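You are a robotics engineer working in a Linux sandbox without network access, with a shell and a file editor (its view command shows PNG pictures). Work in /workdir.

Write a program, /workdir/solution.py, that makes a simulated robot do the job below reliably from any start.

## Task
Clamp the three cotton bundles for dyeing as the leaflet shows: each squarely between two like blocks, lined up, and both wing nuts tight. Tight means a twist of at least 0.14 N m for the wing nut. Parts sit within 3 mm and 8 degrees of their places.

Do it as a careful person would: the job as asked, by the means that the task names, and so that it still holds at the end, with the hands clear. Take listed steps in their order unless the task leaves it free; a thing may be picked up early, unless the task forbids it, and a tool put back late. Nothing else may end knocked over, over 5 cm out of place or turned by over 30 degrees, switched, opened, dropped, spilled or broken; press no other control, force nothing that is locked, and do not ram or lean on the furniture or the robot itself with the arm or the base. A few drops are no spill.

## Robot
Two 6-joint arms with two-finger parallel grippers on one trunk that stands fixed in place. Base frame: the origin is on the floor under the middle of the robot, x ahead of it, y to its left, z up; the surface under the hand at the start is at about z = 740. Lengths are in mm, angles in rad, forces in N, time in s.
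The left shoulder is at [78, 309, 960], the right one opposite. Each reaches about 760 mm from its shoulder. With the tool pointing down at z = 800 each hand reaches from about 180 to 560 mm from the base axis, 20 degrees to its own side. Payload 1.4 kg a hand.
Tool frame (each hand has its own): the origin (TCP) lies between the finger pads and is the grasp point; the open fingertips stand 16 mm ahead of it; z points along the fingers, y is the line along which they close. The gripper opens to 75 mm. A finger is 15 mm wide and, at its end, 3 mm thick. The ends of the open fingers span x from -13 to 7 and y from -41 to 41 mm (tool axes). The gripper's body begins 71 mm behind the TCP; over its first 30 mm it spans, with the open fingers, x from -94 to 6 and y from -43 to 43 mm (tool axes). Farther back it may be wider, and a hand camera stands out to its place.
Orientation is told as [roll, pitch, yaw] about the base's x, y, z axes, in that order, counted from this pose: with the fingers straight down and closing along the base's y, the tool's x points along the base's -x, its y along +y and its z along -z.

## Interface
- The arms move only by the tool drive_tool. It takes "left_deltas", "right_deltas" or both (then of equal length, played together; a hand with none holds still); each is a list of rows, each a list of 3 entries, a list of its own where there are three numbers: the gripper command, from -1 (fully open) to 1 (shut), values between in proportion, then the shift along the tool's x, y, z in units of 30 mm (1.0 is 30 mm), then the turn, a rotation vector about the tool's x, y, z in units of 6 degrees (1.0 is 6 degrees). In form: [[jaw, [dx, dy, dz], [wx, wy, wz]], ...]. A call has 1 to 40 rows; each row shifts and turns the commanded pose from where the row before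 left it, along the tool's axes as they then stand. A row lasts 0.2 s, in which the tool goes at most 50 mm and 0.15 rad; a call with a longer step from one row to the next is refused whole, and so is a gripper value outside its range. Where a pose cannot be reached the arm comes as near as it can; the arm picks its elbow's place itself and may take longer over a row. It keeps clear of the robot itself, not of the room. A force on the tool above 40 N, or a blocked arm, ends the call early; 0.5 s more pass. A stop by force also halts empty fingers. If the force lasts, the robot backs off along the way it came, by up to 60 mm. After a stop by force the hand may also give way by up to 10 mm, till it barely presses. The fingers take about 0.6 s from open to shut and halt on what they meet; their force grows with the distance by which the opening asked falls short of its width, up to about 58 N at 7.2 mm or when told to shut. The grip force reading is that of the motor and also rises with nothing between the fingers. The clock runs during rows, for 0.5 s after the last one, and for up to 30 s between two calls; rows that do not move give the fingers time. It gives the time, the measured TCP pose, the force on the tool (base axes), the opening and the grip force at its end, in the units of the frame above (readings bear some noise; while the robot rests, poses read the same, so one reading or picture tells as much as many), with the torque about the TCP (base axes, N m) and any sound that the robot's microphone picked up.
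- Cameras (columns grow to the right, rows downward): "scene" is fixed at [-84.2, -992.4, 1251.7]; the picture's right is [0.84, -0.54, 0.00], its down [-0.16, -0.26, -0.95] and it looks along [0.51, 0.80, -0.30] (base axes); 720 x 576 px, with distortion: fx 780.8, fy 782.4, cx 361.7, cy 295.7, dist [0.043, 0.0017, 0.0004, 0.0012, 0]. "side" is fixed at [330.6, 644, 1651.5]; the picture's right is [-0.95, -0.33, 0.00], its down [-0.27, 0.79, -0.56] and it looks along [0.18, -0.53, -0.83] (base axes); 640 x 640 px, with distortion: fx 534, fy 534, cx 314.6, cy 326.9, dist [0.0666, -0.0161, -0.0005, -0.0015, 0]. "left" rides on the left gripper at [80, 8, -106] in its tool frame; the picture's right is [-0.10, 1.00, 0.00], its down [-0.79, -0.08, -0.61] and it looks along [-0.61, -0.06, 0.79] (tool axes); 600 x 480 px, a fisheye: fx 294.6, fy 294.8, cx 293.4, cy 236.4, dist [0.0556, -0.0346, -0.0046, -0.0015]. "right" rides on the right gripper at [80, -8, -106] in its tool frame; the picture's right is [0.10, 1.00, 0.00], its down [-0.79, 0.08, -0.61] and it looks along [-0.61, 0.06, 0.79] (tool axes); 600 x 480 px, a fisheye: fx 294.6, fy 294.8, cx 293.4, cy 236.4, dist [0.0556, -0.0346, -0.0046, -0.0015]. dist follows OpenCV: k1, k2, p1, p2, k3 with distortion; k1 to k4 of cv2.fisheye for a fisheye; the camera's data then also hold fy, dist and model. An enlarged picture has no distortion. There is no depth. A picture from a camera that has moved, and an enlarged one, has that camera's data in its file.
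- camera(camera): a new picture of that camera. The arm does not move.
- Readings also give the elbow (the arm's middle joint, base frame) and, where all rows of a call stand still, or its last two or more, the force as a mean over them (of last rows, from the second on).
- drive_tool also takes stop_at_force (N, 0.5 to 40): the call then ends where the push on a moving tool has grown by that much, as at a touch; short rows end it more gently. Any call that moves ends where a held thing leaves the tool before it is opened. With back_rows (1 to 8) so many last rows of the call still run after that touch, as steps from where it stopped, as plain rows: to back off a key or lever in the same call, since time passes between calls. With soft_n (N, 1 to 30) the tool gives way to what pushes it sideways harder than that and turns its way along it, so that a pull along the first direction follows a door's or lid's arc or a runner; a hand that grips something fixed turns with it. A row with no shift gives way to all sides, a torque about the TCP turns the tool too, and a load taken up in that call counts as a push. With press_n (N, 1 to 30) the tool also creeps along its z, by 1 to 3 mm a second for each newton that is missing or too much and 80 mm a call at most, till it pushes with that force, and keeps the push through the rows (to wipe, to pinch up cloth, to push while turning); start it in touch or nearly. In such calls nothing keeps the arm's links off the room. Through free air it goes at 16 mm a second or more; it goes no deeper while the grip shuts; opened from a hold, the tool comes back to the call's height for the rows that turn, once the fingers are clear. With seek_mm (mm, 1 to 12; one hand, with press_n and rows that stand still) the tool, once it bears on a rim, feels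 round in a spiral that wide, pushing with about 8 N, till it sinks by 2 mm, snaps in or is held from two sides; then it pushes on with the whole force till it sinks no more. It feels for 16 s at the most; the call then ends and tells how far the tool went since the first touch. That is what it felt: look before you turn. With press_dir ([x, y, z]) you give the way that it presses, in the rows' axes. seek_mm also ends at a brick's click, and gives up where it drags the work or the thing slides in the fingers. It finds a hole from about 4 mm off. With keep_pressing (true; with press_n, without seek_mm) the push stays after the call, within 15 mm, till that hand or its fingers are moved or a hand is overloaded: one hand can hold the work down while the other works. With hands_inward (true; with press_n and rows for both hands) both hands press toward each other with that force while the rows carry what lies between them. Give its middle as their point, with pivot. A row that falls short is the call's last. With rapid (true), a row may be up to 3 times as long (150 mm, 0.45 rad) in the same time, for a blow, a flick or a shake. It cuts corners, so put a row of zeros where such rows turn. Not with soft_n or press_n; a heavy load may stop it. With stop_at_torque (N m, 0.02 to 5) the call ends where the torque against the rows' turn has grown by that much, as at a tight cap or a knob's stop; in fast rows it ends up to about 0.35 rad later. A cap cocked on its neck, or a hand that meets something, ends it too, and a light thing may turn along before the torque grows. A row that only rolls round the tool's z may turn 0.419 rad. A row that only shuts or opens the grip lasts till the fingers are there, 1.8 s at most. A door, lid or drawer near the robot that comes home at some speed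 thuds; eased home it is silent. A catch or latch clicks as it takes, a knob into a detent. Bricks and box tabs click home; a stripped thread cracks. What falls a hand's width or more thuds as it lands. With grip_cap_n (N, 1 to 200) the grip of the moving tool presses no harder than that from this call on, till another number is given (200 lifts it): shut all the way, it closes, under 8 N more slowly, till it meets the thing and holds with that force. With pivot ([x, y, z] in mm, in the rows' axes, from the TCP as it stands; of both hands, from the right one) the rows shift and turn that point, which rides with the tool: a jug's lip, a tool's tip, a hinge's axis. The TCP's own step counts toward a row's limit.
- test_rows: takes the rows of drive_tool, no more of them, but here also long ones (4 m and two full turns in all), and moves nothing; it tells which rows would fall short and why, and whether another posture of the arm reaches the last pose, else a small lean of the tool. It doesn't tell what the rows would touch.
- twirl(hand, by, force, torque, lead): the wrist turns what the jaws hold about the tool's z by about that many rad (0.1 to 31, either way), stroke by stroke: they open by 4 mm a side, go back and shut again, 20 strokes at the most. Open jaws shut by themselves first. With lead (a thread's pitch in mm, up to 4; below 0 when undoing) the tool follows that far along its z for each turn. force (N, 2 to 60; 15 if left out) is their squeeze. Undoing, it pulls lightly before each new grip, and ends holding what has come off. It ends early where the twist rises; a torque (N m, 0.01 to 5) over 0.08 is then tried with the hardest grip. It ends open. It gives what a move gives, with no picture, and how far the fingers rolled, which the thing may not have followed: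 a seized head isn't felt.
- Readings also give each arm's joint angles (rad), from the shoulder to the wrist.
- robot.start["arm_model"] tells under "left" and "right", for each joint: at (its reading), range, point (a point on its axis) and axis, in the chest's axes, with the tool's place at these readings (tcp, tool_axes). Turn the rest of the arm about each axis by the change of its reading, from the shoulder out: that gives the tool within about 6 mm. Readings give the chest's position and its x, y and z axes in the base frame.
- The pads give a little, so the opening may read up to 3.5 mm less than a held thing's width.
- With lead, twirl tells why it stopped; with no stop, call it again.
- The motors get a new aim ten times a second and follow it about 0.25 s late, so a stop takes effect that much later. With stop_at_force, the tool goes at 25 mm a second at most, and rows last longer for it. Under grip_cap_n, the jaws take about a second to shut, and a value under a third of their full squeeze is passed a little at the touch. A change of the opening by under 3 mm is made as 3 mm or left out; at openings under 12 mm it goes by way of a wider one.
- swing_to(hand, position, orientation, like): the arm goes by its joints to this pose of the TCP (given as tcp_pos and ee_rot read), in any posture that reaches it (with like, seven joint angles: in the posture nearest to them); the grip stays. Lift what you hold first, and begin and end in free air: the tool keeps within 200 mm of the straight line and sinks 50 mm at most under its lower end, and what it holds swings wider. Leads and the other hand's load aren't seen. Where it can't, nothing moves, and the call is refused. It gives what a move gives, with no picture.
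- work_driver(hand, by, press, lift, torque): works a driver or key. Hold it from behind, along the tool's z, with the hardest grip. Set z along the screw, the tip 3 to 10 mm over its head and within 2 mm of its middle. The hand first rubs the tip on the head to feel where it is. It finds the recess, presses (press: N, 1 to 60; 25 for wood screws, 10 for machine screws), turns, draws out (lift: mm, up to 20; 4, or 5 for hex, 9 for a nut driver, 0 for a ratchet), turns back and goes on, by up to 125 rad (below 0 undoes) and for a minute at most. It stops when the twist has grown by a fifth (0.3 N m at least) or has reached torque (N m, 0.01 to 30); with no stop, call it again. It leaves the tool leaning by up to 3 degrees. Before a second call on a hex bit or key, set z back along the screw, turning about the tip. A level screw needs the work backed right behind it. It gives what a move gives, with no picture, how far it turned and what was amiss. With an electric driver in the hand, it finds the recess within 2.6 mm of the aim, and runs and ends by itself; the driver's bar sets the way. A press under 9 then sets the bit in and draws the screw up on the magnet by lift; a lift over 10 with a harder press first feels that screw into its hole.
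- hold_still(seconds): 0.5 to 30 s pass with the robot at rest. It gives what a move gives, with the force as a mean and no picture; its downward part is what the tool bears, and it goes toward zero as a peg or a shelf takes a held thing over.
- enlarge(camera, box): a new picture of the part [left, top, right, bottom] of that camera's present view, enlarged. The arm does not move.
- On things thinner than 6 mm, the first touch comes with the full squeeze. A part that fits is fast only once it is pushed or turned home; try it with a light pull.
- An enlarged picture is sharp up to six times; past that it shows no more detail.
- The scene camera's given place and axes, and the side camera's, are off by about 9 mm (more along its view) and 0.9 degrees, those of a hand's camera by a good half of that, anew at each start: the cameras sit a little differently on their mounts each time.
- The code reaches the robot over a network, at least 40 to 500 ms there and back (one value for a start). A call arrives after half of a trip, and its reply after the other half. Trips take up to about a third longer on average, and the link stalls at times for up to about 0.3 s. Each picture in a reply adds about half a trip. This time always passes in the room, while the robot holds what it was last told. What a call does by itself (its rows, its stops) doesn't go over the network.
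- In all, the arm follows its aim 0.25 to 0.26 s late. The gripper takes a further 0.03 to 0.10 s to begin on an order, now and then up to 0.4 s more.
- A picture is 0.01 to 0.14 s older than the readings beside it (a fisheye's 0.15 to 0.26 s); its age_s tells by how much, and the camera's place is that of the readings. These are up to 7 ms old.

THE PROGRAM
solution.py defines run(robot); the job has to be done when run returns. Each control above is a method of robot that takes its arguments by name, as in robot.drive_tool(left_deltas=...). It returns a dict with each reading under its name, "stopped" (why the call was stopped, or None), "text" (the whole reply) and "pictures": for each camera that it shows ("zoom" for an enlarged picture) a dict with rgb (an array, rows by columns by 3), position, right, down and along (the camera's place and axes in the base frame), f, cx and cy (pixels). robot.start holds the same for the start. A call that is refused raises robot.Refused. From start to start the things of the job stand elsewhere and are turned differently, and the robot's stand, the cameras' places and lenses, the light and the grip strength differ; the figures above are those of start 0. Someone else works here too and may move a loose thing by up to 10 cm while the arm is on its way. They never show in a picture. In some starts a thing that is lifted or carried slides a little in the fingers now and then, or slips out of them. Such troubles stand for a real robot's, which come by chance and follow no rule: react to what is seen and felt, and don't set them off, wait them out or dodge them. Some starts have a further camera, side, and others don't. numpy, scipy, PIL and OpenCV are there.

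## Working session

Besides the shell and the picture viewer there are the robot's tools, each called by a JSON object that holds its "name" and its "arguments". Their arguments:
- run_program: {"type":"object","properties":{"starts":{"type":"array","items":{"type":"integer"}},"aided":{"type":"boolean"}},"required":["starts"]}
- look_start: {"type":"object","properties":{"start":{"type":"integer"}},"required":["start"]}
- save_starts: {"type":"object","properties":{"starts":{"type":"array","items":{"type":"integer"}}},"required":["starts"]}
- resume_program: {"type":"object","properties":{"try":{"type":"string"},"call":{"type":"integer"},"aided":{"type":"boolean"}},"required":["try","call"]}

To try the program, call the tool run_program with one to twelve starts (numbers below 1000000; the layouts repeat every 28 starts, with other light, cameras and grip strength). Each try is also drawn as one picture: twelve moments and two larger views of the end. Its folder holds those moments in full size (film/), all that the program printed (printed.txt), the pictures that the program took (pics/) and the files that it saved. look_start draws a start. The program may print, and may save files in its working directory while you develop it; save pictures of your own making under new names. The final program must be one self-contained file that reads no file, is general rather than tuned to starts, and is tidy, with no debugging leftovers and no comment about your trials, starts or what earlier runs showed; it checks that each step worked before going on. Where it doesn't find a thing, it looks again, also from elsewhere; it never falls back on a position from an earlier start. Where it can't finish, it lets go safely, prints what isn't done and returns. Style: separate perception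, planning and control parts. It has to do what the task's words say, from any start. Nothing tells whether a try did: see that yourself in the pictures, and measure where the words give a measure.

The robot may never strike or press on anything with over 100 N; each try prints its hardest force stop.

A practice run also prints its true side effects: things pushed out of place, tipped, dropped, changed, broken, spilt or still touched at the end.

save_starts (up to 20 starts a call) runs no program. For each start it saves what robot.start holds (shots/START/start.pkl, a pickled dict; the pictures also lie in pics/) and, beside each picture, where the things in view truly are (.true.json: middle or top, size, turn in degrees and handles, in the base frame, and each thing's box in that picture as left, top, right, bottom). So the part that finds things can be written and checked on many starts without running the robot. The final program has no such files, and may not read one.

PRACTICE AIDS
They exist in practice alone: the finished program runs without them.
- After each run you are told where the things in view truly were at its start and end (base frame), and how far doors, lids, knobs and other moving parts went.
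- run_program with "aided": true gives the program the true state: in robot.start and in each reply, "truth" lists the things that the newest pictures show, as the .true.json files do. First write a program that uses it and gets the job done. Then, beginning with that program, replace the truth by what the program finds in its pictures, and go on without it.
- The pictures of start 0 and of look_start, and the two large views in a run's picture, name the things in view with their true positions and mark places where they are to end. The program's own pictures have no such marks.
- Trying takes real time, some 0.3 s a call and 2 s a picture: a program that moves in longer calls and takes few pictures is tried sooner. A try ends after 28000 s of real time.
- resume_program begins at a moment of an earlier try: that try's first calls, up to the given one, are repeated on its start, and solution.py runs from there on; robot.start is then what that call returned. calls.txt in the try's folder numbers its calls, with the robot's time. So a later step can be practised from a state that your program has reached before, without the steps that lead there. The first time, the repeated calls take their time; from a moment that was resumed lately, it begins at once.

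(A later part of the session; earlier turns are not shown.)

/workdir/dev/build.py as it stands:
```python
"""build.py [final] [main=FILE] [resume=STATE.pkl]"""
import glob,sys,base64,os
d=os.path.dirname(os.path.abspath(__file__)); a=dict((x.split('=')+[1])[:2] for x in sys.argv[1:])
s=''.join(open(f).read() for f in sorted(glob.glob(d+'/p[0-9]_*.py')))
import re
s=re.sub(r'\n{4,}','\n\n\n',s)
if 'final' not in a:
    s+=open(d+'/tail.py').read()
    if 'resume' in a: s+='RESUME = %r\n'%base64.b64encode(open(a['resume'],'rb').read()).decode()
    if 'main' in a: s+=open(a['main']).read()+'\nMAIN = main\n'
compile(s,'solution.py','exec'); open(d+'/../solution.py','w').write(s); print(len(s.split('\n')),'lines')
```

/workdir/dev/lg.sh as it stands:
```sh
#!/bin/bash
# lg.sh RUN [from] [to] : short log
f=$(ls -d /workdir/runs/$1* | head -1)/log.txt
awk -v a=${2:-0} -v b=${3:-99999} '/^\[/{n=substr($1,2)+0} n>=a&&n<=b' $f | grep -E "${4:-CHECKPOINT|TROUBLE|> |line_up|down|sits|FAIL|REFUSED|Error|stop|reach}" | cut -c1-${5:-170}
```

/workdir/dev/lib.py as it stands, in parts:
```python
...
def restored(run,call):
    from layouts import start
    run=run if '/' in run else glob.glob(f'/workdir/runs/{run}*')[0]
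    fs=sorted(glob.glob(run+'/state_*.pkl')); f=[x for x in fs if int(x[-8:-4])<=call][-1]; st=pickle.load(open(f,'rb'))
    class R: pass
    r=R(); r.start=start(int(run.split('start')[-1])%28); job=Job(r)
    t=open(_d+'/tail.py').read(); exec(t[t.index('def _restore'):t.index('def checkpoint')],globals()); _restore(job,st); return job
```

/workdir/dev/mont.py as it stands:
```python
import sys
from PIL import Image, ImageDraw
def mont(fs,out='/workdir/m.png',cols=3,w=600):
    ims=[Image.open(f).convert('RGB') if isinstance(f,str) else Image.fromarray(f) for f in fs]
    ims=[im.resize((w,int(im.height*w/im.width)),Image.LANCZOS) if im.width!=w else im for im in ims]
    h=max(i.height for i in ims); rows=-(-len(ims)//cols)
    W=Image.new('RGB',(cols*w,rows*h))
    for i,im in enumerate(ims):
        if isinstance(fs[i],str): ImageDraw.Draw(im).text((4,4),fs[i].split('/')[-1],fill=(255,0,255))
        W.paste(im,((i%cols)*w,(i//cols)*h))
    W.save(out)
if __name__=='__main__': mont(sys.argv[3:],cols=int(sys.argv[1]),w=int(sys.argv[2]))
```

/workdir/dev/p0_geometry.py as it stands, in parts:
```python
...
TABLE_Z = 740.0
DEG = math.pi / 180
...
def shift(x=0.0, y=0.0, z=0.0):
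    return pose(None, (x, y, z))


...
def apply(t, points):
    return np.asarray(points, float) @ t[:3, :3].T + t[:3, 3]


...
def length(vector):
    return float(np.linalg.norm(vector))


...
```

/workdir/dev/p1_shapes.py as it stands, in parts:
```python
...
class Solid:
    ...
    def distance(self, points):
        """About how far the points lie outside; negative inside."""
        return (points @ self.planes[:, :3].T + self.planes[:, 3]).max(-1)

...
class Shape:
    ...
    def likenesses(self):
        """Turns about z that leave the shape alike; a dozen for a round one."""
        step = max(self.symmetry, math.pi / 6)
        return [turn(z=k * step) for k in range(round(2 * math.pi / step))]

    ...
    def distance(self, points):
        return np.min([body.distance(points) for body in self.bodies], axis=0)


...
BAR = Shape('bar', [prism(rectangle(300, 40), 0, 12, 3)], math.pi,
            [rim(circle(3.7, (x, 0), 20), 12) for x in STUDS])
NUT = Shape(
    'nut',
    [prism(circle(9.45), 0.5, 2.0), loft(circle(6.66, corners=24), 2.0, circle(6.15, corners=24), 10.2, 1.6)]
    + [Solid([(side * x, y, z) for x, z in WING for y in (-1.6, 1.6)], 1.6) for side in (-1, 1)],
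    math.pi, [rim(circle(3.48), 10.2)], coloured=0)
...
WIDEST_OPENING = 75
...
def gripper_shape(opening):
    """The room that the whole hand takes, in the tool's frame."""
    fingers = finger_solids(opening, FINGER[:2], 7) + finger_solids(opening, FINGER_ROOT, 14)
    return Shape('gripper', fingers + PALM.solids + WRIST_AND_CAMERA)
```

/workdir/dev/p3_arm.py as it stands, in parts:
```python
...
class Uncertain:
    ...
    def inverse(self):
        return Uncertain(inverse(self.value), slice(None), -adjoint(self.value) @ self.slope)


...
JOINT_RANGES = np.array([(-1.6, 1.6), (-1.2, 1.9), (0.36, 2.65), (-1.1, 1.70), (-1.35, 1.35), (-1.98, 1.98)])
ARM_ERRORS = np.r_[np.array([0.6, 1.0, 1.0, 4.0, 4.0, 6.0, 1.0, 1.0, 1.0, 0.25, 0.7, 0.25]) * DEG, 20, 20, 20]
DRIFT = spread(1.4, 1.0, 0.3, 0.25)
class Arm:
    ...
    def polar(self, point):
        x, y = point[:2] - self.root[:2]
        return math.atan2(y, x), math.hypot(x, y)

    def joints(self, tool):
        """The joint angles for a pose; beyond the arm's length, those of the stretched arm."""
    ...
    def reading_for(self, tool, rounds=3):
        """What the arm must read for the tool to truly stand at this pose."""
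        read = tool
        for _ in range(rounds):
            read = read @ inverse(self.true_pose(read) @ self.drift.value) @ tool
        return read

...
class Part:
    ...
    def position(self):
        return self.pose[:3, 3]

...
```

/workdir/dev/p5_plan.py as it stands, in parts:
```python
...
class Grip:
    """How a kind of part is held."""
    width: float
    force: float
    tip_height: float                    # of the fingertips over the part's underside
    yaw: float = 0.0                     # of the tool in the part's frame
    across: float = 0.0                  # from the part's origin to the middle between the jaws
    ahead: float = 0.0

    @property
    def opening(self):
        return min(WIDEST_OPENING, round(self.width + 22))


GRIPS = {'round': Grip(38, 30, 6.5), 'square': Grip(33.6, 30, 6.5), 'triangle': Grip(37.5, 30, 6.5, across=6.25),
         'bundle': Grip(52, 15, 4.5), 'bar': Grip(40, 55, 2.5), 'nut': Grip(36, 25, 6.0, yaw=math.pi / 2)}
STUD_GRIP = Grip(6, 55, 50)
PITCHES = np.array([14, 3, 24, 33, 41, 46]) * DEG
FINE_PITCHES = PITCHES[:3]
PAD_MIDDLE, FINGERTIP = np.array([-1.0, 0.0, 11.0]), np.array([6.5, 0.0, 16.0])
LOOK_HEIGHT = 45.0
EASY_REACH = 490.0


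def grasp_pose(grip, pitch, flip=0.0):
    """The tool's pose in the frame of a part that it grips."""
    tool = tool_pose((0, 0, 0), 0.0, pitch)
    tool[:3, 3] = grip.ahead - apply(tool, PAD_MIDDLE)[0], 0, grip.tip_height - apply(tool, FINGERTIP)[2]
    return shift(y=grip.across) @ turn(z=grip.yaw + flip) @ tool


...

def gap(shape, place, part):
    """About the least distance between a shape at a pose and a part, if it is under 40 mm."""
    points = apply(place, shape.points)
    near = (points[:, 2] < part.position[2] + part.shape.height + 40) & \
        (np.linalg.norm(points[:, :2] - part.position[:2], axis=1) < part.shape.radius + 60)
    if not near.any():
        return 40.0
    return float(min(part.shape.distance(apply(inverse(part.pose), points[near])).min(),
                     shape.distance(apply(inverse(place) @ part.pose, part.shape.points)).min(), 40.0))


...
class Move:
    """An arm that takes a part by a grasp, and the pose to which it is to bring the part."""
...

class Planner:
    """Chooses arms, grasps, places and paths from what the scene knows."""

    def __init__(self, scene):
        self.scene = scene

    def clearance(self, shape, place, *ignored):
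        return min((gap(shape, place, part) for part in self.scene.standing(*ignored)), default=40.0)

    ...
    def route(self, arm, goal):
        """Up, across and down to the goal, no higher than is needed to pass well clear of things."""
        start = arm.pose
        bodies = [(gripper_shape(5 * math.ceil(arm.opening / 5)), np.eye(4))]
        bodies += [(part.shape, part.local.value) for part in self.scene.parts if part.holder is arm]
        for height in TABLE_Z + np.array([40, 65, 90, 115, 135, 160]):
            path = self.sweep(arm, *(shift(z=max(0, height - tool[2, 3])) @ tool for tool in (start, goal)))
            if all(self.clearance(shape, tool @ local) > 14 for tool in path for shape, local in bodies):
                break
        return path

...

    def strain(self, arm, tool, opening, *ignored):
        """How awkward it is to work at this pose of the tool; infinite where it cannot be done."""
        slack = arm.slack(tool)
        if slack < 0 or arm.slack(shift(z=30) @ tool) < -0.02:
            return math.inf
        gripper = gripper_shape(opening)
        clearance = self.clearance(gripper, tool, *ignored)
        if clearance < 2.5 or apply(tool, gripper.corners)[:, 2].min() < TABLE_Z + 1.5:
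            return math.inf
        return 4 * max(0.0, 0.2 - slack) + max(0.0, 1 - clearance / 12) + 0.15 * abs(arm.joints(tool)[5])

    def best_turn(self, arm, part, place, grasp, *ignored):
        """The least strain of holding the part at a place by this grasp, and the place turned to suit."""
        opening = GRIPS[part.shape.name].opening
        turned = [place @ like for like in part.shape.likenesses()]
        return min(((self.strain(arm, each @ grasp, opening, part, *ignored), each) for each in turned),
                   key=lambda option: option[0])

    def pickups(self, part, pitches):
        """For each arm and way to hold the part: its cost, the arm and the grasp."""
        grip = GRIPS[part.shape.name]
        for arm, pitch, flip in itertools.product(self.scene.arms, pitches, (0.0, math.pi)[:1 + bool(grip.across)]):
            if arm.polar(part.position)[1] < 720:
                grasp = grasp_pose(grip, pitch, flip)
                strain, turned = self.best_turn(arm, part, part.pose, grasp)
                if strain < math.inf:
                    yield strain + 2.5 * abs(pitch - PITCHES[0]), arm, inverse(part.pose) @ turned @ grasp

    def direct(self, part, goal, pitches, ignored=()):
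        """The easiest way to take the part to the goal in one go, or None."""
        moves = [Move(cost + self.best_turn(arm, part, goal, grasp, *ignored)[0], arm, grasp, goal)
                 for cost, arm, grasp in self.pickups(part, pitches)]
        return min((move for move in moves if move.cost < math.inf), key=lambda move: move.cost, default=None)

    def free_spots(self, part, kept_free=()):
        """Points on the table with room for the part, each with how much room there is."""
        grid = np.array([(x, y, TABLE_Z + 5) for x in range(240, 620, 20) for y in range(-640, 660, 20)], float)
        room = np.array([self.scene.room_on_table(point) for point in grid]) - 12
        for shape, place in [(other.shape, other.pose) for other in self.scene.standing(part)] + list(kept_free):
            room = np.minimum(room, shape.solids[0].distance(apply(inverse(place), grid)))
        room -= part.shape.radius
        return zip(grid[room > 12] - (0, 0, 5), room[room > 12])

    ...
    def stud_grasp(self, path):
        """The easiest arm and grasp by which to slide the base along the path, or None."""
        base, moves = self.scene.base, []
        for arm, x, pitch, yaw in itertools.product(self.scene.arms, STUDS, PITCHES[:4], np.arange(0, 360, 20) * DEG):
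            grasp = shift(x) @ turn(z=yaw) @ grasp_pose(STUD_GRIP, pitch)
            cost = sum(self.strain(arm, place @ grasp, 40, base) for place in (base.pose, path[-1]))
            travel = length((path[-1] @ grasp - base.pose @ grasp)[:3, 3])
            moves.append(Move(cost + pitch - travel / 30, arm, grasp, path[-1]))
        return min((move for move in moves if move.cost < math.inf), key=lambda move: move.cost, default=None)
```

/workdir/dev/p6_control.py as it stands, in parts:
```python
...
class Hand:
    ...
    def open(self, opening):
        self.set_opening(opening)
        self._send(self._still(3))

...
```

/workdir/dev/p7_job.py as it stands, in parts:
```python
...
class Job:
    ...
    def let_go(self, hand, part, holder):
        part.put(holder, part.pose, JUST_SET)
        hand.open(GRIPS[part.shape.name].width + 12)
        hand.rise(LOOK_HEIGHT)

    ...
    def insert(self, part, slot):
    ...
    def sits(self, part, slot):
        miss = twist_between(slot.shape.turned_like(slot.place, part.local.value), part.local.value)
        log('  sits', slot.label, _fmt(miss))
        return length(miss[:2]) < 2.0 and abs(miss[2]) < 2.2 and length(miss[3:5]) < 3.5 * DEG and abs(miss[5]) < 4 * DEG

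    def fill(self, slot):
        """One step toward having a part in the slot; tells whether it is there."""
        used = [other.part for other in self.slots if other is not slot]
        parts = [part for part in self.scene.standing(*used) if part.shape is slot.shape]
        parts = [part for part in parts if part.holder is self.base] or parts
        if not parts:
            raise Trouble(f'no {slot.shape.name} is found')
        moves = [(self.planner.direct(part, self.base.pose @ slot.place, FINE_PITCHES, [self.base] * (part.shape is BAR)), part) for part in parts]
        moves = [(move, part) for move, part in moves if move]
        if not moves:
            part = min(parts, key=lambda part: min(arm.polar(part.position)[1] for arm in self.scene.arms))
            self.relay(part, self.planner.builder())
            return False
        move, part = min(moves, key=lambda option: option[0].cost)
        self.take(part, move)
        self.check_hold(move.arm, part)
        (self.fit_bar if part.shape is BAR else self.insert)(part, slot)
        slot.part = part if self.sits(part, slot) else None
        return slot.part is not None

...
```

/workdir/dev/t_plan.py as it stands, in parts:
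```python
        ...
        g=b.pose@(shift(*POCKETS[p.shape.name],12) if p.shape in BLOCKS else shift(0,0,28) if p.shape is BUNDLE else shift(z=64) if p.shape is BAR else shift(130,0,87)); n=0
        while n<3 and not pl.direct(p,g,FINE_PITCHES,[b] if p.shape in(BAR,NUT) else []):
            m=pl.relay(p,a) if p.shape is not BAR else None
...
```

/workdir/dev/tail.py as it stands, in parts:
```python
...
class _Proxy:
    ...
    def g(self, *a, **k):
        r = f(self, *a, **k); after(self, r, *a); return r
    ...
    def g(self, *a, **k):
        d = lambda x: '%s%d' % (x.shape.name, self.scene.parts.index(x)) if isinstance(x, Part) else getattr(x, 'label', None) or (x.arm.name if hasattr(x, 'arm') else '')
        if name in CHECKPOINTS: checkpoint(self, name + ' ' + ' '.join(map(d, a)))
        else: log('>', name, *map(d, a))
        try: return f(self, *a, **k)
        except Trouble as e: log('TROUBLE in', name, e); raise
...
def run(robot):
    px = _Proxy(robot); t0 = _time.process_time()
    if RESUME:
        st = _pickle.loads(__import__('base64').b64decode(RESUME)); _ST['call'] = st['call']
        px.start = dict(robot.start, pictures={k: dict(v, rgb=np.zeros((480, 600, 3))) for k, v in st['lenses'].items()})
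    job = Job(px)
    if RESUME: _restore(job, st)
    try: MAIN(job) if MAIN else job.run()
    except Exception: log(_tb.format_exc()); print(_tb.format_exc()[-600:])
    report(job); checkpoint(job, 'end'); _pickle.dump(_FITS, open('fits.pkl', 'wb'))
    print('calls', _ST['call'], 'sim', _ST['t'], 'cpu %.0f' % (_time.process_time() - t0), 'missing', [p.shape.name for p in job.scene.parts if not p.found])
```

```bash
cd /workdir; head -20 runs/014*/log.txt | cut -c1-230
```

```text
[0 0s] 300 760 14 0 x 290.0 cam [186.7 308.  843.5] left hand would fall short: row 15, 16, 17, 18, 19, 20, 21, 22, 23, 24, 25, 26, 27, 28, 29, 30, 31, 32, 33, 34, 35, 36, 37, 38, 39
[0 0s] 300 760 3 0 x 205.0 cam [119.6 308.  861.7] left hand would fall short: row 32, 33, 34, 35, 36, 37, 38, 39, 40 (row 32: the arm would meet the robot's body; short by 7.0 mm a
[0 0s] 300 760 24 0 x 300.0 cam [183.8 308.  824.3] left hand would fall short: row 13, 14, 15, 16, 17, 18, 19, 20, 21, 22, 23, 24, 25, 26, 27, 28, 29, 30, 31, 32, 33, 34, 35, 36, 37
[0 0s] 300 760 33 0 x 310.0 cam [185.2 308.  805.3] left hand would fall short: row 11, 12, 13, 14, 15, 16, 17, 18, 19, 20, 21, 22, 23, 24, 25, 26, 27, 28, 29, 30, 31, 32, 33, 34, 35
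[0 0s] 300 800 14 0 x 225.0 cam [121.7 308.  883.5] left hand would fall short: row 28, 29, 30, 31, 32, 33, 34, 35, 36, 37, 38, 39, 40 (row 28: the arm would meet the robot's body; s
[0 0s] 300 830 14 0 x 240.0 cam [136.7 308.  913.5] left hand would fall short: row 25, 26, 27, 28, 29, 30, 31, 32, 33, 34, 35, 36, 37, 38, 39, 40 (row 25: the arm would meet the rob
[0 0s] 300 860 14 0 x 255.0 cam [151.7 308.  943.5] left hand would fall short: row 22, 23, 24, 25, 26, 27, 28, 29, 30, 31, 32, 33, 34, 35, 36, 37, 38, 39, 40 (row 22: the arm would 
[0 0s] 400 760 14 0 x 290.0 cam [186.7 408.  843.5] left hand would fall short: row 15, 16, 17, 18, 19, 20, 21, 22, 23, 24, 25, 26, 27, 28, 29, 30, 31, 32, 33, 34, 35, 36, 37, 38, 39
[0 0s] 440 760 14 0 x 185.0 cam [ 81.7 448.  843.5] left hand would fall short: row 36, 37, 38, 39, 40 (row 36: the arm would meet the robot's body; short by 7.0 mm and 0.0 rad; no c
[0 0s] 480 760 14 0 x 180.0 cam [ 76.7 488.  843.5] left hand would fall short: row 37, 38, 39, 40 (row 37: the arm would meet the robot's body; short by 7.0 mm and 0.0 rad; no clear
[0 0s] 520 760 14 0 x 160.0 cam [ 56.7 528.  843.5] every row is in reach
[0 0s] 100 760 14 0 x 290.0 cam [186.7 108.  843.5] left hand would fall short: row 15, 16, 17, 18, 19, 20, 21, 22, 23, 24, 25, 26, 27, 28, 29, 30, 31, 32, 33, 34, 35, 36, 37, 38, 39
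[0 0s] 0 760 14 0 x 290.0 cam [186.7   8.  843.5] left hand would fall short: row 15, 16, 17, 18, 19, 20, 21, 22, 23, 24, 25, 26, 27, 28, 29, 30, 31, 32, 33, 34, 35, 36, 37, 38, 39
[0 0s] 300 760 14 45 x 260.0 cam [181.3 232.6 843.5] left hand would fall short: row 21, 22, 23, 24, 25, 26, 27, 28, 29, 30, 31, 32, 33, 34, 35, 36, 37, 38, 39, 40 (row 21: the arm wo
[0 0s] 300 760 14 90 x 220.0 cam [212.  196.7 843.5] left hand would fall short: row 29, 30, 31, 32, 33, 34, 35, 36, 37, 38, 39, 40 (row 29: the arm would meet the robot's body; short
[0 0s] 400 760 14 25 x 280.0 cam [183.  363.6 843.5] left hand would fall short: row 17, 18, 19, 20, 21, 22, 23, 24, 25, 26, 27, 28, 29, 30, 31, 32, 33, 34, 35, 36, 37, 38, 39, 40 (ro
[0 0s] 100 760 14 -45 x 250.0 cam [182.6 178.7 843.5] left hand would fall short: row 23, 24, 25, 26, 27, 28, 29, 30, 31, 32, 33, 34, 35, 36, 37, 38, 39, 40 (row 23: the arm would meet
[0 0s] 100 760 14 -90 x 225.0 cam [233.  203.3 843.5] left hand would fall short: row 28, 29, 30, 31, 32, 33, 34, 35, 36, 37, 38, 39, 40 (row 28: the arm would meet the robot's body; s
[0 0s] 300 800 3 90 x 220.0 cam [212.  214.6 901.7] left hand would fall short: row 29, 30, 31, 32, 33, 34, 35, 36, 37, 38, 39, 40 (row 29: the arm would meet the robot's body; short
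[0 0s] left errors [0. 0. 0. 0. 0. 0. 0. 0. 0. 0. 0. 0.] [0. 0. 0.]
```

```bash
cd /workdir/dev; python - <<'E'
def sub(f,a,b,n=1):
    s=open(f).read(); assert s.count(a)>=1,(f,a); open(f,'w').write(s.replace(a,b) if n==0 else s.replace(a,b,n))
sub('p3_arm.py','''    @property
    def pose(self):
        return self.true_pose''','''    def meets_body(self, tool):
        """Whether the camera or the hand would come too near the robot's platform or the arm's own foot."""
        outposts = apply(self.reading_for(tool, rounds=1), HAND_OUTPOSTS)
        return bool((np.abs(outposts) < PLATFORM_CORNER).all(1).any()) or self.polar(outposts[0])[1] < 105

    @property
    def pose(self):
        return self.true_pose''')
sub('p3_arm.py','''ARM_ERRORS =''','''HAND_OUTPOSTS = [(80, 0, -106), (0, 25, -85), (0, -25, -85), (-70, 25, -85), (-70, -25, -85)]
PLATFORM_CORNER = (196, 450, 870)
ARM_ERRORS =''')
sub('p1_shapes.py','''        """Turns about z that leave the shape alike; a dozen for a round one."""
        step = max(self.symmetry, math.pi / 6)''','''        """Turns about z that leave the shape alike; eighteen for a round one."""
        step = max(self.symmetry, math.pi / 9)''')
sub('p5_plan.py','''def gap(shape, place, part):
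    """About the least distance between a shape at a pose and a part, if it is under 40 mm."""
    points = apply(place, shape.points)
    near = (points[:, 2] < part.position[2] + part.shape.height + 40) & \\
        (np.linalg.norm(points[:, :2] - part.position[:2], axis=1) < part.shape.radius + 60)
    if not near.any():
        return 40.0
    return float(min(part.shape.distance(apply(inverse(part.pose), points[near])).min(),
                     shape.distance(apply(inverse(place) @ part.pose, part.shape.points)).min(), 40.0))
''','''def gap(shape, place, part, floor=0.0):
    """About the least distance, up to 40 mm, from a shape at a pose to what of a part rises above the floor."""
    bodies = [body for body in part.shape.bodies if part.position[2] + body.vertices[:, 2].max() > floor]
    points = apply(inverse(part.pose) @ place, shape.points)
    points = points[(points[:, 2] < part.shape.height + 40) & (np.hypot(*points[:, :2].T) < part.shape.radius + 60)]
    if not len(points) or not bodies:
        return 40.0
    edges = apply(inverse(place) @ part.pose, np.vstack([body.points for body in bodies]))
    return float(min(*(body.distance(points).min() for body in bodies), shape.distance(edges).min(), 40.0))
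''')
sub('p5_plan.py','''    def clearance(self, shape, place, *ignored):
        return min((gap(shape, place, part) for''','''    def clearance(self, shape, place, *ignored, floor=0.0):
        return min((gap(shape, place, part, floor) for''')
sub('p5_plan.py','''            if all(self.clearance(shape, tool @ local) > 14 for tool in path for shape, local in bodies):''','''            if all(self.clearance(shape, tool @ local) > 14 for tool in path for shape, local in bodies) \\
                    and not any(map(arm.meets_body, path)):''')
s=open('p5_plan.py').read(); a=s.index('    def strain('); b=s.index('    def free_spots(')
s=s[:a]+'''    def strain(self, arm, tool, opening, *ignored):
        """How awkward it is to work at this pose of the tool; at least IMPOSSIBLE where it cannot be done."""
        slack = min(arm.slack(tool), arm.slack(shift(z=30) @ tool) + 0.02)
        gripper = gripper_shape(opening)
        lowest = apply(tool, gripper.corners)[:, 2].min()
        if slack < 0 or lowest < TABLE_Z + 1.5 or arm.meets_body(tool):
            return IMPOSSIBLE * (2 + abs(slack))
        clearance = self.clearance(gripper, tool, *ignored, floor=lowest - 1.0)
        if clearance < 2.5:
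            return IMPOSSIBLE + 2.5 - clearance
        return 4 * max(0.0, 0.2 - slack) + max(0.0, 1 - clearance / 12) + 0.15 * abs(arm.joints(tool)[5])

    def best_turn(self, arm, part, place, grasp, opening=None):
        """The least strain of holding the part at a place by this grasp, and the place turned to suit."""
        opening = opening or GRIPS[part.shape.name].release
        turned = [place @ like for like in part.shape.likenesses()]
        return min(((self.strain(arm, each @ grasp, opening, part), each) for each in turned),
                   key=lambda option: option[0])

    def pickups(self, part, pitches, offsets=(0,)):
        """For each arm and way to hold the part: its cost, the arm and the grasp."""
        grip = GRIPS[part.shape.name]
        flips = (0.0, math.pi) if grip.across else (0.0,)
        for arm, pitch, flip, offset in itertools.product(self.scene.arms, pitches, flips, offsets):
            if arm.polar(part.position)[1] < 720 + abs(offset):
                grasp = shift(offset) @ grasp_pose(grip, pitch, flip)
                strain, turned = self.best_turn(arm, part, part.pose, grasp, grip.opening)
                if strain < IMPOSSIBLE:
                    cost = strain + 2.5 * abs(pitch - grip.pitch) + abs(offset) / 60
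                    yield cost, arm, inverse(part.pose) @ turned @ grasp

    def direct(self, part, goal):
        """The easiest way to take the part to the goal in one go, or None."""
        return easiest(Move(cost + self.best_turn(arm, part, goal, grasp)[0], arm, grasp, goal) for cost, arm, grasp
                       in self.pickups(part, FINE_PITCHES, (0, -30, 30) if part.shape is BAR else (0,)))

'''+s[b:]
s=s.replace('return min((move for move in moves if move.cost < math.inf), key=lambda move: move.cost, default=None)','return easiest(moves)')
s=s.replace('''class Planner:''','''def easiest(moves):
    return min((move for move in moves if move.cost < IMPOSSIBLE), key=lambda move: move.cost, default=None)


class Planner:''')
s=s.replace('''    ahead: float = 0.0
''','''    pitch: float = 14 * DEG              # the one that suits best
''').replace('''        return min(WIDEST_OPENING, round(self.width + 22))
''','''        return min(WIDEST_OPENING, round(self.width + 22))

    @property
    def release(self):
        return round(self.width + 11)
''').replace('grip.ahead - apply','-apply').replace("Grip(40, 55, 2.5)","Grip(40, 55, 3.0, pitch=3 * DEG)").replace(', 30, 6.5',', 30, 7.0')
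s=s.replace('EASY_REACH = 490.0\n','EASY_REACH = 490.0\nIMPOSSIBLE = 100.0\n')
open('p5_plan.py','w').write(s)
sub('p7_job.py',', FINE_PITCHES, [self.base] * (part.shape is BAR))',')')
sub('p7_job.py','hand.open(GRIPS[part.shape.name].width + 12)','hand.open(GRIPS[part.shape.name].release)')
sub('t_plan.py','pl.direct(p,g,FINE_PITCHES,[b] if p.shape in(BAR,NUT) else [])','pl.direct(p,g)')
E
python build.py; python t_plan.py 21 5 9 7 11 13 16 20
```

```text
1728 lines
21 miss [] edge 210 stretch -24 left | bundle:1 nut:9(333) 2s
5 miss [] edge 205 stretch -92 left | 1s
9 miss [] edge 172 stretch -58 left | bundle:1 2s
7 miss [] edge 211 stretch -73 left | bundle:1 2s
11 miss [] edge 192 stretch 32 -> [19 20] 40 [] left left | 2s
13 miss [] edge 198 stretch 26 -> [20 20] -12 [] left left | 2s
16 miss [] edge 197 stretch -20 left | bundle:1 1s
20 miss [] edge 252 stretch 55 -> [-80   0] -24 [] right left | bar:9(603) 2s
```

```bash
cd /workdir/dev; python - <<'E'
def sub(f,a,b,n=1):
    s=open(f).read(); assert s.count(a)>=1,(f,a); open(f,'w').write(s.replace(a,b) if n==0 else s.replace(a,b,n))
sub('p3_arm.py','(196, 450, 870)','(196, 450, 862)')
sub('p5_plan.py','''PITCHES = np.array([14, 3, 24, 33, 41, 46]) * DEG
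FINE_PITCHES = PITCHES[:3]
PAD_MIDDLE, FINGERTIP = np.array([-1.0, 0.0, 11.0]), np.array([6.5, 0.0, 16.0])''','''PITCHES = np.array([14, 3, 24, -8, 33, 41, 46]) * DEG
FINE_PITCHES = PITCHES[:4]
PAD_MIDDLE, FINGERTIP = (-1.0, 0.0, 11.0), [(6.5, 0.0, 16.0), (-6.5, 0.0, 16.0)]''')
sub('p5_plan.py','apply(tool, FINGERTIP)[2]','apply(tool, FINGERTIP)[:, 2].min()')
sub('p5_plan.py','PITCHES[:4], np.arange','PITCHES[:5], np.arange')
sub('p5_plan.py','Move(cost + pitch - travel','Move(cost + abs(pitch) - travel')
sub('p7_job.py','length(miss[:2]) < 2.0 and abs(miss[2]) < 2.2','length(miss[:2]) < 2.0 and abs(miss[2]) < 2.5')
E
python build.py; python t_plan.py 21
```

```text
1728 lines
21 miss [] edge 210 stretch -24 left | bundle:1 2s
```

{"name": "run_program", "arguments": {"starts": [21,5,9], "aided": true}}

```text
start 21: the program ran to its end; ended at 428 s after 242 calls; force stops 0; side effects: none; picture: runs/015_start21/film.png
truly, at the start (base frame, mm): dye clamp base middle [363.0, 205.0, 784.0], turned -81.0 degrees; round resist block middle [304.0, 409.0, 748.0], turned 117.0 degrees; round resist block middle [406.0, 547.0, 748.0], turned -23.0 degrees; folded cotton bundle middle [386.0, 6.0, 750.0], turned -101.0 degrees; square resist block middle [272.0, 519.0, 748.0], turned 111.0 degrees; square resist block middle [514.0, 560.0, 748.0], turned -133.0 degrees; folded cotton bundle middle [418.0, -101.0, 750.0], turned -79.0 degrees; triangle resist block middle [456.0, 649.0, 748.0], turned -36.0 degrees; triangle resist block middle [421.0, 445.0, 748.0], turned -55.0 degrees; folded cotton bundle middle [533.0, -161.0, 750.0], turned -105.0 degrees; clamp bar middle [524.0, 73.0, 746.0], turned 90.0 degrees; wing nut middle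 [277.0, -48.0, 750.0], turned -101.0 degrees; wing nut middle [341.0, -73.0, 750.0], turned -63.0 degrees
truly, at the end (base frame, mm): dye clamp base middle [363.0, 205.0, 784.0], turned -81.0 degrees; round resist block middle [350.0, 280.0, 796.0], turned 83.0 degrees; round resist block middle [352.0, 281.0, 760.0], turned -120.0 degrees; folded cotton bundle middle [352.0, 280.0, 778.0], turned -81.0 degrees; square resist block middle [361.0, 205.0, 796.0], turned 99.0 degrees; square resist block middle [364.0, 205.0, 760.0], turned -172.0 degrees; folded cotton bundle middle [363.0, 205.0, 778.0], turned 9.0 degrees; triangle resist block middle [368.0, 123.0, 760.0], turned 159.0 degrees; triangle resist block middle [377.0, 130.0, 796.0], turned -82.0 degrees; folded cotton bundle middle [376.0, 130.0, 778.0], turned 9.0 degrees; clamp bar middle [524.0, 73.0, 746.0], turned 90.0 degrees; wing nut middle [277.0, -48.0, 750.0], turned -101.0 degrees; wing nut middle [341.0, -73.0, 750.0], turned -63.0 degrees; centre medallion middle [355.0, -615.0, 744.0], turned -90.0 degrees; red fabric petal middle [301.0, -715.0, 746.0], turned -88.0 degrees; blue fabric petal middle [406.0, -716.0, 746.0], turned -79.0 degrees
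Traceback (most recent call last):
  File "solution.py", line 1724, in run
    try: MAIN(job) if MAIN else job.run()
                                ~~~~~~~^^
  File "solution.py", line 1620, in run
    self.persist(slot.label, self.fill, slot)
    ~~~~~~~~~~~~^^^^^^^^^^^^^^^^^^^^^^^^^^^^^
  File "solution.py", line 1614, in persist
    raise Unfinished(label)
<run_path>.Unfinished: bar

calls 242 sim 427.2 cpu 80 missing []

start 5: the program ran to its end; ended at 194 s after 87 calls; force stops 0; side effects: dc triangle is still touched; picture: runs/015_start5/film.png
truly, at the start (base frame, mm): dye clamp base middle [361.0, 117.0, 784.0], turned -116.0 degrees; round resist block middle [311.0, 328.0, 748.0], turned -59.0 degrees; round resist block middle [478.0, 478.0, 748.0], turned -82.0 degrees; folded cotton bundle middle [477.0, -81.0, 750.0], turned -86.0 degrees; square resist block middle [288.0, 395.0, 748.0], turned -84.0 degrees; square resist block middle [401.0, 486.0, 748.0], turned -80.0 degrees; folded cotton bundle middle [392.0, -142.0, 750.0], turned -109.0 degrees; triangle resist block middle [323.0, 502.0, 748.0], turned 93.0 degrees; triangle resist block middle [374.0, 329.0, 748.0], turned -84.0 degrees; folded cotton bundle middle [535.0, -304.0, 750.0], turned -95.0 degrees; clamp bar middle [531.0, 146.0, 746.0], turned 99.0 degrees; wing nut middle [324.0, -123.0, 750.0], turned -108.0 degrees; wing nut middle [415.0, -236.0, 750.0], turned -37.0 degrees
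truly, at the end (base frame, mm): dye clamp base middle [361.0, 117.0, 784.0], turned -116.0 degrees; round resist block middle [311.0, 328.0, 748.0], turned -59.0 degrees; round resist block middle [394.0, 185.0, 760.0], turned 142.0 degrees; folded cotton bundle middle [477.0, -81.0, 750.0], turned -86.0 degrees; square resist block middle [288.0, 395.0, 748.0], turned -84.0 degrees; square resist block middle [360.0, 116.0, 760.0], turned -116.0 degrees; folded cotton bundle middle [392.0, -142.0, 750.0], turned -109.0 degrees; triangle resist block middle [323.0, 502.0, 748.0], turned 93.0 degrees; triangle resist block middle [371.0, 347.0, 748.0], turned -101.0 degrees; folded cotton bundle middle [535.0, -304.0, 750.0], turned -95.0 degrees; clamp bar middle [531.0, 146.0, 746.0], turned 99.0 degrees; wing nut middle [324.0, -123.0, 750.0], turned -108.0 degrees; wing nut middle [415.0, -236.0, 750.0], turned -37.0 degrees; centre medallion middle [355.0, -715.0, 744.0], turned -90.0 degrees
Traceback (most recent call last):
  File "solution.py", line 1724, in run
    try: MAIN(job) if MAIN else job.run()
                                ~~~~~~~^^
  File "solution.py", line 1620, in run
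    self.persist(slot.label, self.fill, slot)
    ~~~~~~~~~~~~^^^^^^^^^^^^^^^^^^^^^^^^^^^^^
  File "solution.py", line 1614, in persist
    raise Unfinished(label)
<run_path>.Unfinished: lower triangle block

calls 87 sim 194.0 cpu 45 missing []

start 9: the program ran to its end; ended at 396 s after 224 calls; force stops 0; side effects: none; picture: runs/015_start9/film.png
truly, at the start (base frame, mm): dye clamp base middle [384.0, 201.0, 784.0], turned 53.0 degrees; round resist block middle [352.0, 422.0, 748.0], turned -126.0 degrees; round resist block middle [492.0, 451.0, 748.0], turned -138.0 degrees; folded cotton bundle middle [440.0, -50.0, 750.0], turned 139.0 degrees; square resist block middle [336.0, 491.0, 748.0], turned -49.0 degrees; square resist block middle [418.0, 604.0, 748.0], turned 114.0 degrees; folded cotton bundle middle [529.0, -31.0, 750.0], turned 41.0 degrees; triangle resist block middle [258.0, 567.0, 748.0], turned -71.0 degrees; triangle resist block middle [419.0, 416.0, 748.0], turned -177.0 degrees; folded cotton bundle middle [536.0, -197.0, 750.0], turned 27.0 degrees; clamp bar middle [570.0, 184.0, 746.0], turned -78.0 degrees; wing nut middle [279.0, -34.0, 750.0], turned -114.0 degrees; wing nut middle [341.0, -63.0, 750.0], turned -85.0 degrees
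truly, at the end (base frame, mm): dye clamp base middle [384.0, 201.0, 784.0], turned 53.0 degrees; round resist block middle [337.0, 140.0, 760.0], turned -124.0 degrees; round resist block middle [337.0, 141.0, 796.0], turned 171.0 degrees; folded cotton bundle middle [385.0, 200.0, 778.0], turned 143.0 degrees; square resist block middle [384.0, 200.0, 760.0], turned -128.0 degrees; square resist block middle [384.0, 200.0, 796.0], turned 51.0 degrees; folded cotton bundle middle [432.0, 260.0, 778.0], turned 142.0 degrees; triangle resist block middle [439.0, 260.0, 760.0], turned -68.0 degrees; triangle resist block middle [432.0, 252.0, 796.0], turned 173.0 degrees; folded cotton bundle middle [338.0, 140.0, 778.0], turned 52.0 degrees; clamp bar middle [570.0, 184.0, 746.0], turned -78.0 degrees; wing nut middle [279.0, -34.0, 750.0], turned -114.0 degrees; wing nut middle [341.0, -63.0, 750.0], turned -85.0 degrees; centre medallion middle [355.0, -665.0, 744.0], turned -90.0 degrees; dye clamp leaflet middle [748.0, 100.0, 873.0], turned -88.0 degrees; red fabric petal middle [301.0, -765.0, 746.0], turned -88.0 degrees
Traceback (most recent call last):
  File "solution.py", line 1724, in run
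    try: MAIN(job) if MAIN else job.run()
                                ~~~~~~~^^
  File "solution.py", line 1620, in run
    self.persist(slot.label, self.fill, slot)
    ~~~~~~~~~~~~^^^^^^^^^^^^^^^^^^^^^^^^^^^^^
  File "solution.py", line 1614, in persist
    raise Unfinished(label)
<run_path>.Unfinished: bar

calls 224 sim 394.8 cpu 85 missing []
```

```bash
cd /workdir; for s in 21 5 9; do dev/lg.sh 015_start$s 10 999 'TROUBLE|sits|fill bar|Error|reach' 140| head -30; echo; done
```

```text
[42 86s]   sits lower round block (-0.1 -0.5 -0.5|1.2 1.1 -0.4)
[62 123s]   sits lower square block (-0.4 -0.3 0.9|0.0 1.3 -0.1)
[80 160s]   sits lower triangle block (0.7 -0.6 0.1|0.3 -1.1 0.1)
[100 193s]   sits bundle on the round block (-0.3 -0.0 0.3|-0.2 0.0 -0.1)
[127 239s]   sits bundle on the square block (-0.3 0.2 0.9|0.6 0.1 -0.2)
[151 284s]   sits bundle on the triangle block (-0.1 0.9 0.1|-0.1 1.0 0.1)
[178 329s]   sits upper round block (1.0 0.6 -0.4|0.7 -0.3 0.5)
[195 360s]   sits upper square block (-1.1 0.4 -1.0|-0.2 0.6 -0.1)
[221 399s]   sits upper triangle block (-1.4 -2.2 0.5|1.4 -1.1 -0.7)
[242 427s]   sits upper triangle block (-0.7 -1.0 -0.2|1.5 -1.1 -0.7)
[242 427s] CHECKPOINT fill bar
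[242 427s] TROUBLE in relay no way to move the bar
[242 427s] TROUBLE in fill no way to move the bar
[242 427s] CHECKPOINT fill bar
[242 427s] TROUBLE in relay no way to move the bar
[242 427s] TROUBLE in fill no way to move the bar
[242 427s] CHECKPOINT fill bar
[242 427s] TROUBLE in relay no way to move the bar
[242 427s] TROUBLE in fill no way to move the bar
[242 427s] CHECKPOINT fill bar
[242 427s] TROUBLE in relay no way to move the bar
[242 427s] TROUBLE in fill no way to move the bar

[45 93s]   sits lower round block (-0.9 -1.3 -0.7|-1.1 -1.1 -0.2)
[62 128s]   sits lower square block (-0.9 -0.4 0.5|-0.2 0.1 -0.6)
[66 144s] TROUBLE in take the fingers missed the triangle
[66 144s] TROUBLE in fill the fingers missed the triangle
[73 161s] TROUBLE in take the fingers missed the triangle
[73 161s] TROUBLE in fill the fingers missed the triangle
[80 178s] TROUBLE in take the fingers missed the triangle
[80 178s] TROUBLE in fill the fingers missed the triangle
[87 194s] TROUBLE in take the fingers missed the triangle
[87 194s] TROUBLE in fill the fingers missed the triangle

[33 96s] TROUBLE in take the round has moved
[33 96s] TROUBLE in fill the round has moved
[50 124s]   sits lower round block (0.8 -0.0 0.0|-0.2 -1.1 -0.0)
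[67 153s]   sits lower square block (-0.1 -0.3 0.5|-0.2 1.1 -0.7)
[87 185s]   sits lower triangle block (-0.0 0.6 0.5|-0.3 -0.3 0.0)
[111 223s]   sits bundle on the round block (-0.2 0.4 0.4|0.2 -0.1 -0.2)
[129 260s]   sits bundle on the square block (0.4 -0.2 0.9|3.2 0.1 0.0)
[149 292s]   sits bundle on the triangle block (-0.9 -1.4 0.6|-0.5 -0.2 -0.1)
[172 324s]   sits upper round block (0.4 0.3 -0.2|0.9 0.4 0.2)
[198 362s]   sits upper square block (-0.1 -0.6 -0.3|0.4 0.1 -1.0)
[224 395s]   sits upper triangle block (0.2 -0.5 0.4|-0.2 -0.1 0.4)
[224 395s] CHECKPOINT fill bar
[224 395s] TROUBLE in relay no way to move the bar
[224 395s] TROUBLE in fill no way to move the bar
[224 395s] CHECKPOINT fill bar
[224 395s] TROUBLE in relay no way to move the bar
[224 395s] TROUBLE in fill no way to move the bar
[224 395s] CHECKPOINT fill bar
[224 395s] TROUBLE in relay no way to move the bar
[224 395s] TROUBLE in fill no way to move the bar
[224 395s] CHECKPOINT fill bar
[224 395s] TROUBLE in relay no way to move the bar
[224 395s] TROUBLE in fill no way to move the bar
```

```bash
cd /workdir/dev; export OMP_NUM_THREADS=1 OPENBLAS_NUM_THREADS=1; sed -i 's/print(_tb.format_exc()\[-600:\])/print(_tb.format_exc().strip().split("\\n")[-1])/' tail.py; ./lg.sh 015_start5 62 74 'triangle|drive' 220; cat > /tmp/a.py <<'E'
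import sys; sys.path.insert(0,'/workdir/dev')
from lib import *
for run in('015_start21','015_start9'):
  job=restored(run,999); pl=job.planner
  p=job.scene.parts[9]; g=job.base.pose@job.slots[9].place; a=job.scene.arms[0]; print(p.found,p.position,a.errors.value[:6]/DEG)
  for pitch in FINE_PITCHES[:3]:
    gr=grasp_pose(GRIPS['bar'],pitch)
    for like in p.shape.likenesses():
      for t,o in((p.pose@like@gr,62),(g@like@gr,51)): print(a.joints(a.reading_for(t)),'%.1f'%pl.strain(a,t,o,p),apply(t,gripper_shape(o).corners)[:,2].min().round(1))
E
python /tmp/a.py
```

```text
[62 128s] CHECKPOINT fill lower triangle block
[62 128s] > take triangle5 left
[63 136s] drive_tool left 26  [359.6, 333.4, 816.9] F [-0.26, 0.43, 0.72] T [-0.03, 0.02, 0.01] w 60.1 0.1 
[64 136s]   measure #95 triangle 5 OK sup 0.94 shown 1.00 d 184 (-0.6 2.0 0.2|-0.6 1.1 -0.2) err [-8.2 -5.7  0.3] 0.5
[64 136s]   measure #100 triangle 2 OK sup 0.95 shown 1.00 d 271 (0.3 -1.2 -0.6|-0.3 -0.7 -0.6) err [ 3.2 -4.  -0.1] 0.3
[65 140s] drive_tool left 7  [359.8, 328.2, 769.4] F [-0.28, 0.27, 0.42] T [-0.01, 0.02, -0.04] w 60.1 0.1 
[66 144s] drive_tool left 6 {'grip_cap_n': 30} [360.9, 325.1, 770.6] F [-0.85, -0.76, 6.38] T [-0.09, 0.04, -0.01] w 0.0 1.6 
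[66 144s] TROUBLE in take the fingers missed the triangle
[66 144s] TROUBLE in fill the fingers missed the triangle
[67 147s] drive_tool left 3  [361.8, 323.8, 771.8] F [0.25, -0.21, 0.9] T [0.0, 0.03, 0.01] w 14.0 0.1 
[67 147s] CHECKPOINT fill lower triangle block
[67 147s] > take triangle5 left
[68 149s] drive_tool left 6  [356.9, 332.8, 812.4] F [-0.2, 0.21, 0.95] T [0.0, 0.03, 0.03] w 59.7 0.2 
[69 149s]   measure #101 triangle 5 OK sup 0.95 shown 1.00 d 182 (4.3 -4.0 0.0|-0.4 0.9 -3.4) err [-8.  -6.2  0.2] 0.3
[69 149s]   measure #106 triangle 2 OK sup 0.94 shown 1.00 d 270 (0.4 -0.5 -0.4|-0.3 -0.6 -0.2) err [ 3.  -3.9 -0.1] 0.3
[70 152s] drive_tool left 5  [357.8, 336.5, 813.5] F [0.2, 0.22, 0.42] T [0.02, 0.0, 0.01] w 59.7 0.0 
[71 152s]   measure #107 triangle 5 OK sup 0.92 shown 1.00 d 182 (-0.3 -0.8 0.0|-0.4 0.8 0.2) err [-7.6 -4.1  0.3] 0.5
[71 152s]   measure #112 triangle 2 OK sup 0.96 shown 1.00 d 263 (0.3 -0.3 -0.0|-0.2 -0.5 -0.2) err [ 2.9 -3.9 -0.1] 0.3
[72 156s] drive_tool left 6  [356.8, 335.7, 769.6] F [-0.13, -0.17, 0.84] T [0.0, 0.0, 0.01] w 59.7 0.1 
[73 161s] drive_tool left 6 {'grip_cap_n': 30} [356.5, 335.0, 770.9] F [-0.72, -0.16, 4.06] T [-0.01, 0.03, 0.01] w 0.0 4.0 
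[73 161s] TROUBLE in take the fingers missed the triangle
[73 161s] TROUBLE in fill the fingers missed the triangle
[74 163s] drive_tool left 3  [357.1, 334.8, 771.6] F [-0.54, -0.23, 0.57] T [0.02, -0.01, 0.0] w 14.0 0.0 
[74 163s] CHECKPOINT fill lower triangle block
[74 163s] > take triangle5 left
True [518.08  70.82 739.32] [ 0.29 -0.42  0.14 -3.02  0.4   3.62]
[-0.46  1.28  0.41  1.56  0.23  1.97] 200.7 741.2
[-0.29  0.35  1.81  0.92 -0.23 -1.18] 0.2 808.4
[-0.45  1.16  0.65  1.23 -0.22 -1.18] 225.9 741.1
[-0.31  0.4   1.73  1.16  0.21  1.98] 1.1 808.4
[-0.4   1.14  0.7   1.32  0.05  1.9 ] 208.4 741.2
[-0.38  0.43  1.71  1.02 -0.06 -1.1 ] 0.2 808.4
[-0.51  1.34  0.3   1.48 -0.04 -1.14] 215.7 741.1
[-0.21  0.35  1.83  1.03  0.04  1.87] 0.6 808.4
[-0.52  1.49  0.    1.86  0.37  2.05] 236.0 741.2
[-0.2   0.31  1.88  0.85 -0.41 -1.25] 0.2 808.4
[-0.4   1.08  0.83  1.07 -0.39 -1.22] 245.2 741.1
[-0.39  0.49  1.62  1.3   0.35  2.09] 211.0 808.4
True [565.14 184.35 739.15] [ 0.28  0.61 -0.14 -0.13 -0.87  2.94]
[-0.24  1.23  0.49  1.48  0.25  1.97] 200.8 741.0
[-0.32  0.37  1.75  0.93  0.24  1.17] 0.2 807.8
[-0.24  1.13  0.69  1.17 -0.2  -1.18] 231.6 741.0
[-0.31  0.42  1.68  1.11 -0.22 -1.98] 1.1 807.7
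[-0.18  1.11  0.75  1.25  0.08  1.9 ] 208.4 741.0
[-0.22  0.44  1.68  1.    0.06  1.09] 0.2 807.8
[-0.3   1.29  0.39  1.39 -0.02 -1.13] 201.2 741.0
[-0.41  0.38  1.76  1.   -0.04 -1.87] 0.6 807.7
[-0.3   1.48  0.    1.82  0.4   2.06] 236.0 741.0
[-0.41  0.34  1.81  0.88  0.42  1.25] 0.2 807.8
[-0.18  1.05  0.86  1.02 -0.36 -1.22] 249.5 741.0
[-0.23  0.49  1.59  1.24 -0.37 -2.09] 210.8 807.7
```

```bash
cd /workdir/dev; export OMP_NUM_THREADS=1 OPENBLAS_NUM_THREADS=1; python fitview.py 015_start5 95 101 107 full; cat > /tmp/a.py <<'E'
import sys; sys.path.insert(0,'/workdir/dev')
from lib import *
job=restored('015_start5',62); pl=job.planner
p=job.scene.parts[5]; g=job.base.pose@job.slots[2].place; m=pl.direct(p,g); a=m.arm; print(m.cost,m.grasp,a.joints(p.pose@m.grasp),a.errors.value[:12]/DEG,a.errors.value[12:])
E
python /tmp/a.py
```

```text
0.2666116576450318 [[ 0.49  0.87 -0.12  7.23]
 [ 0.84 -0.5  -0.21  0.02]
 [-0.24 -0.   -0.97 24.1 ]
 [ 0.    0.    0.    1.  ]] [0.09 0.41 2.03 0.49 0.13 0.53] [ 0.58 -0.72  0.99 -2.54 -0.08  0.49  1.    1.12 -0.47 -0.15  0.5   0.11] [-0.21 -6.9  -0.61]
```

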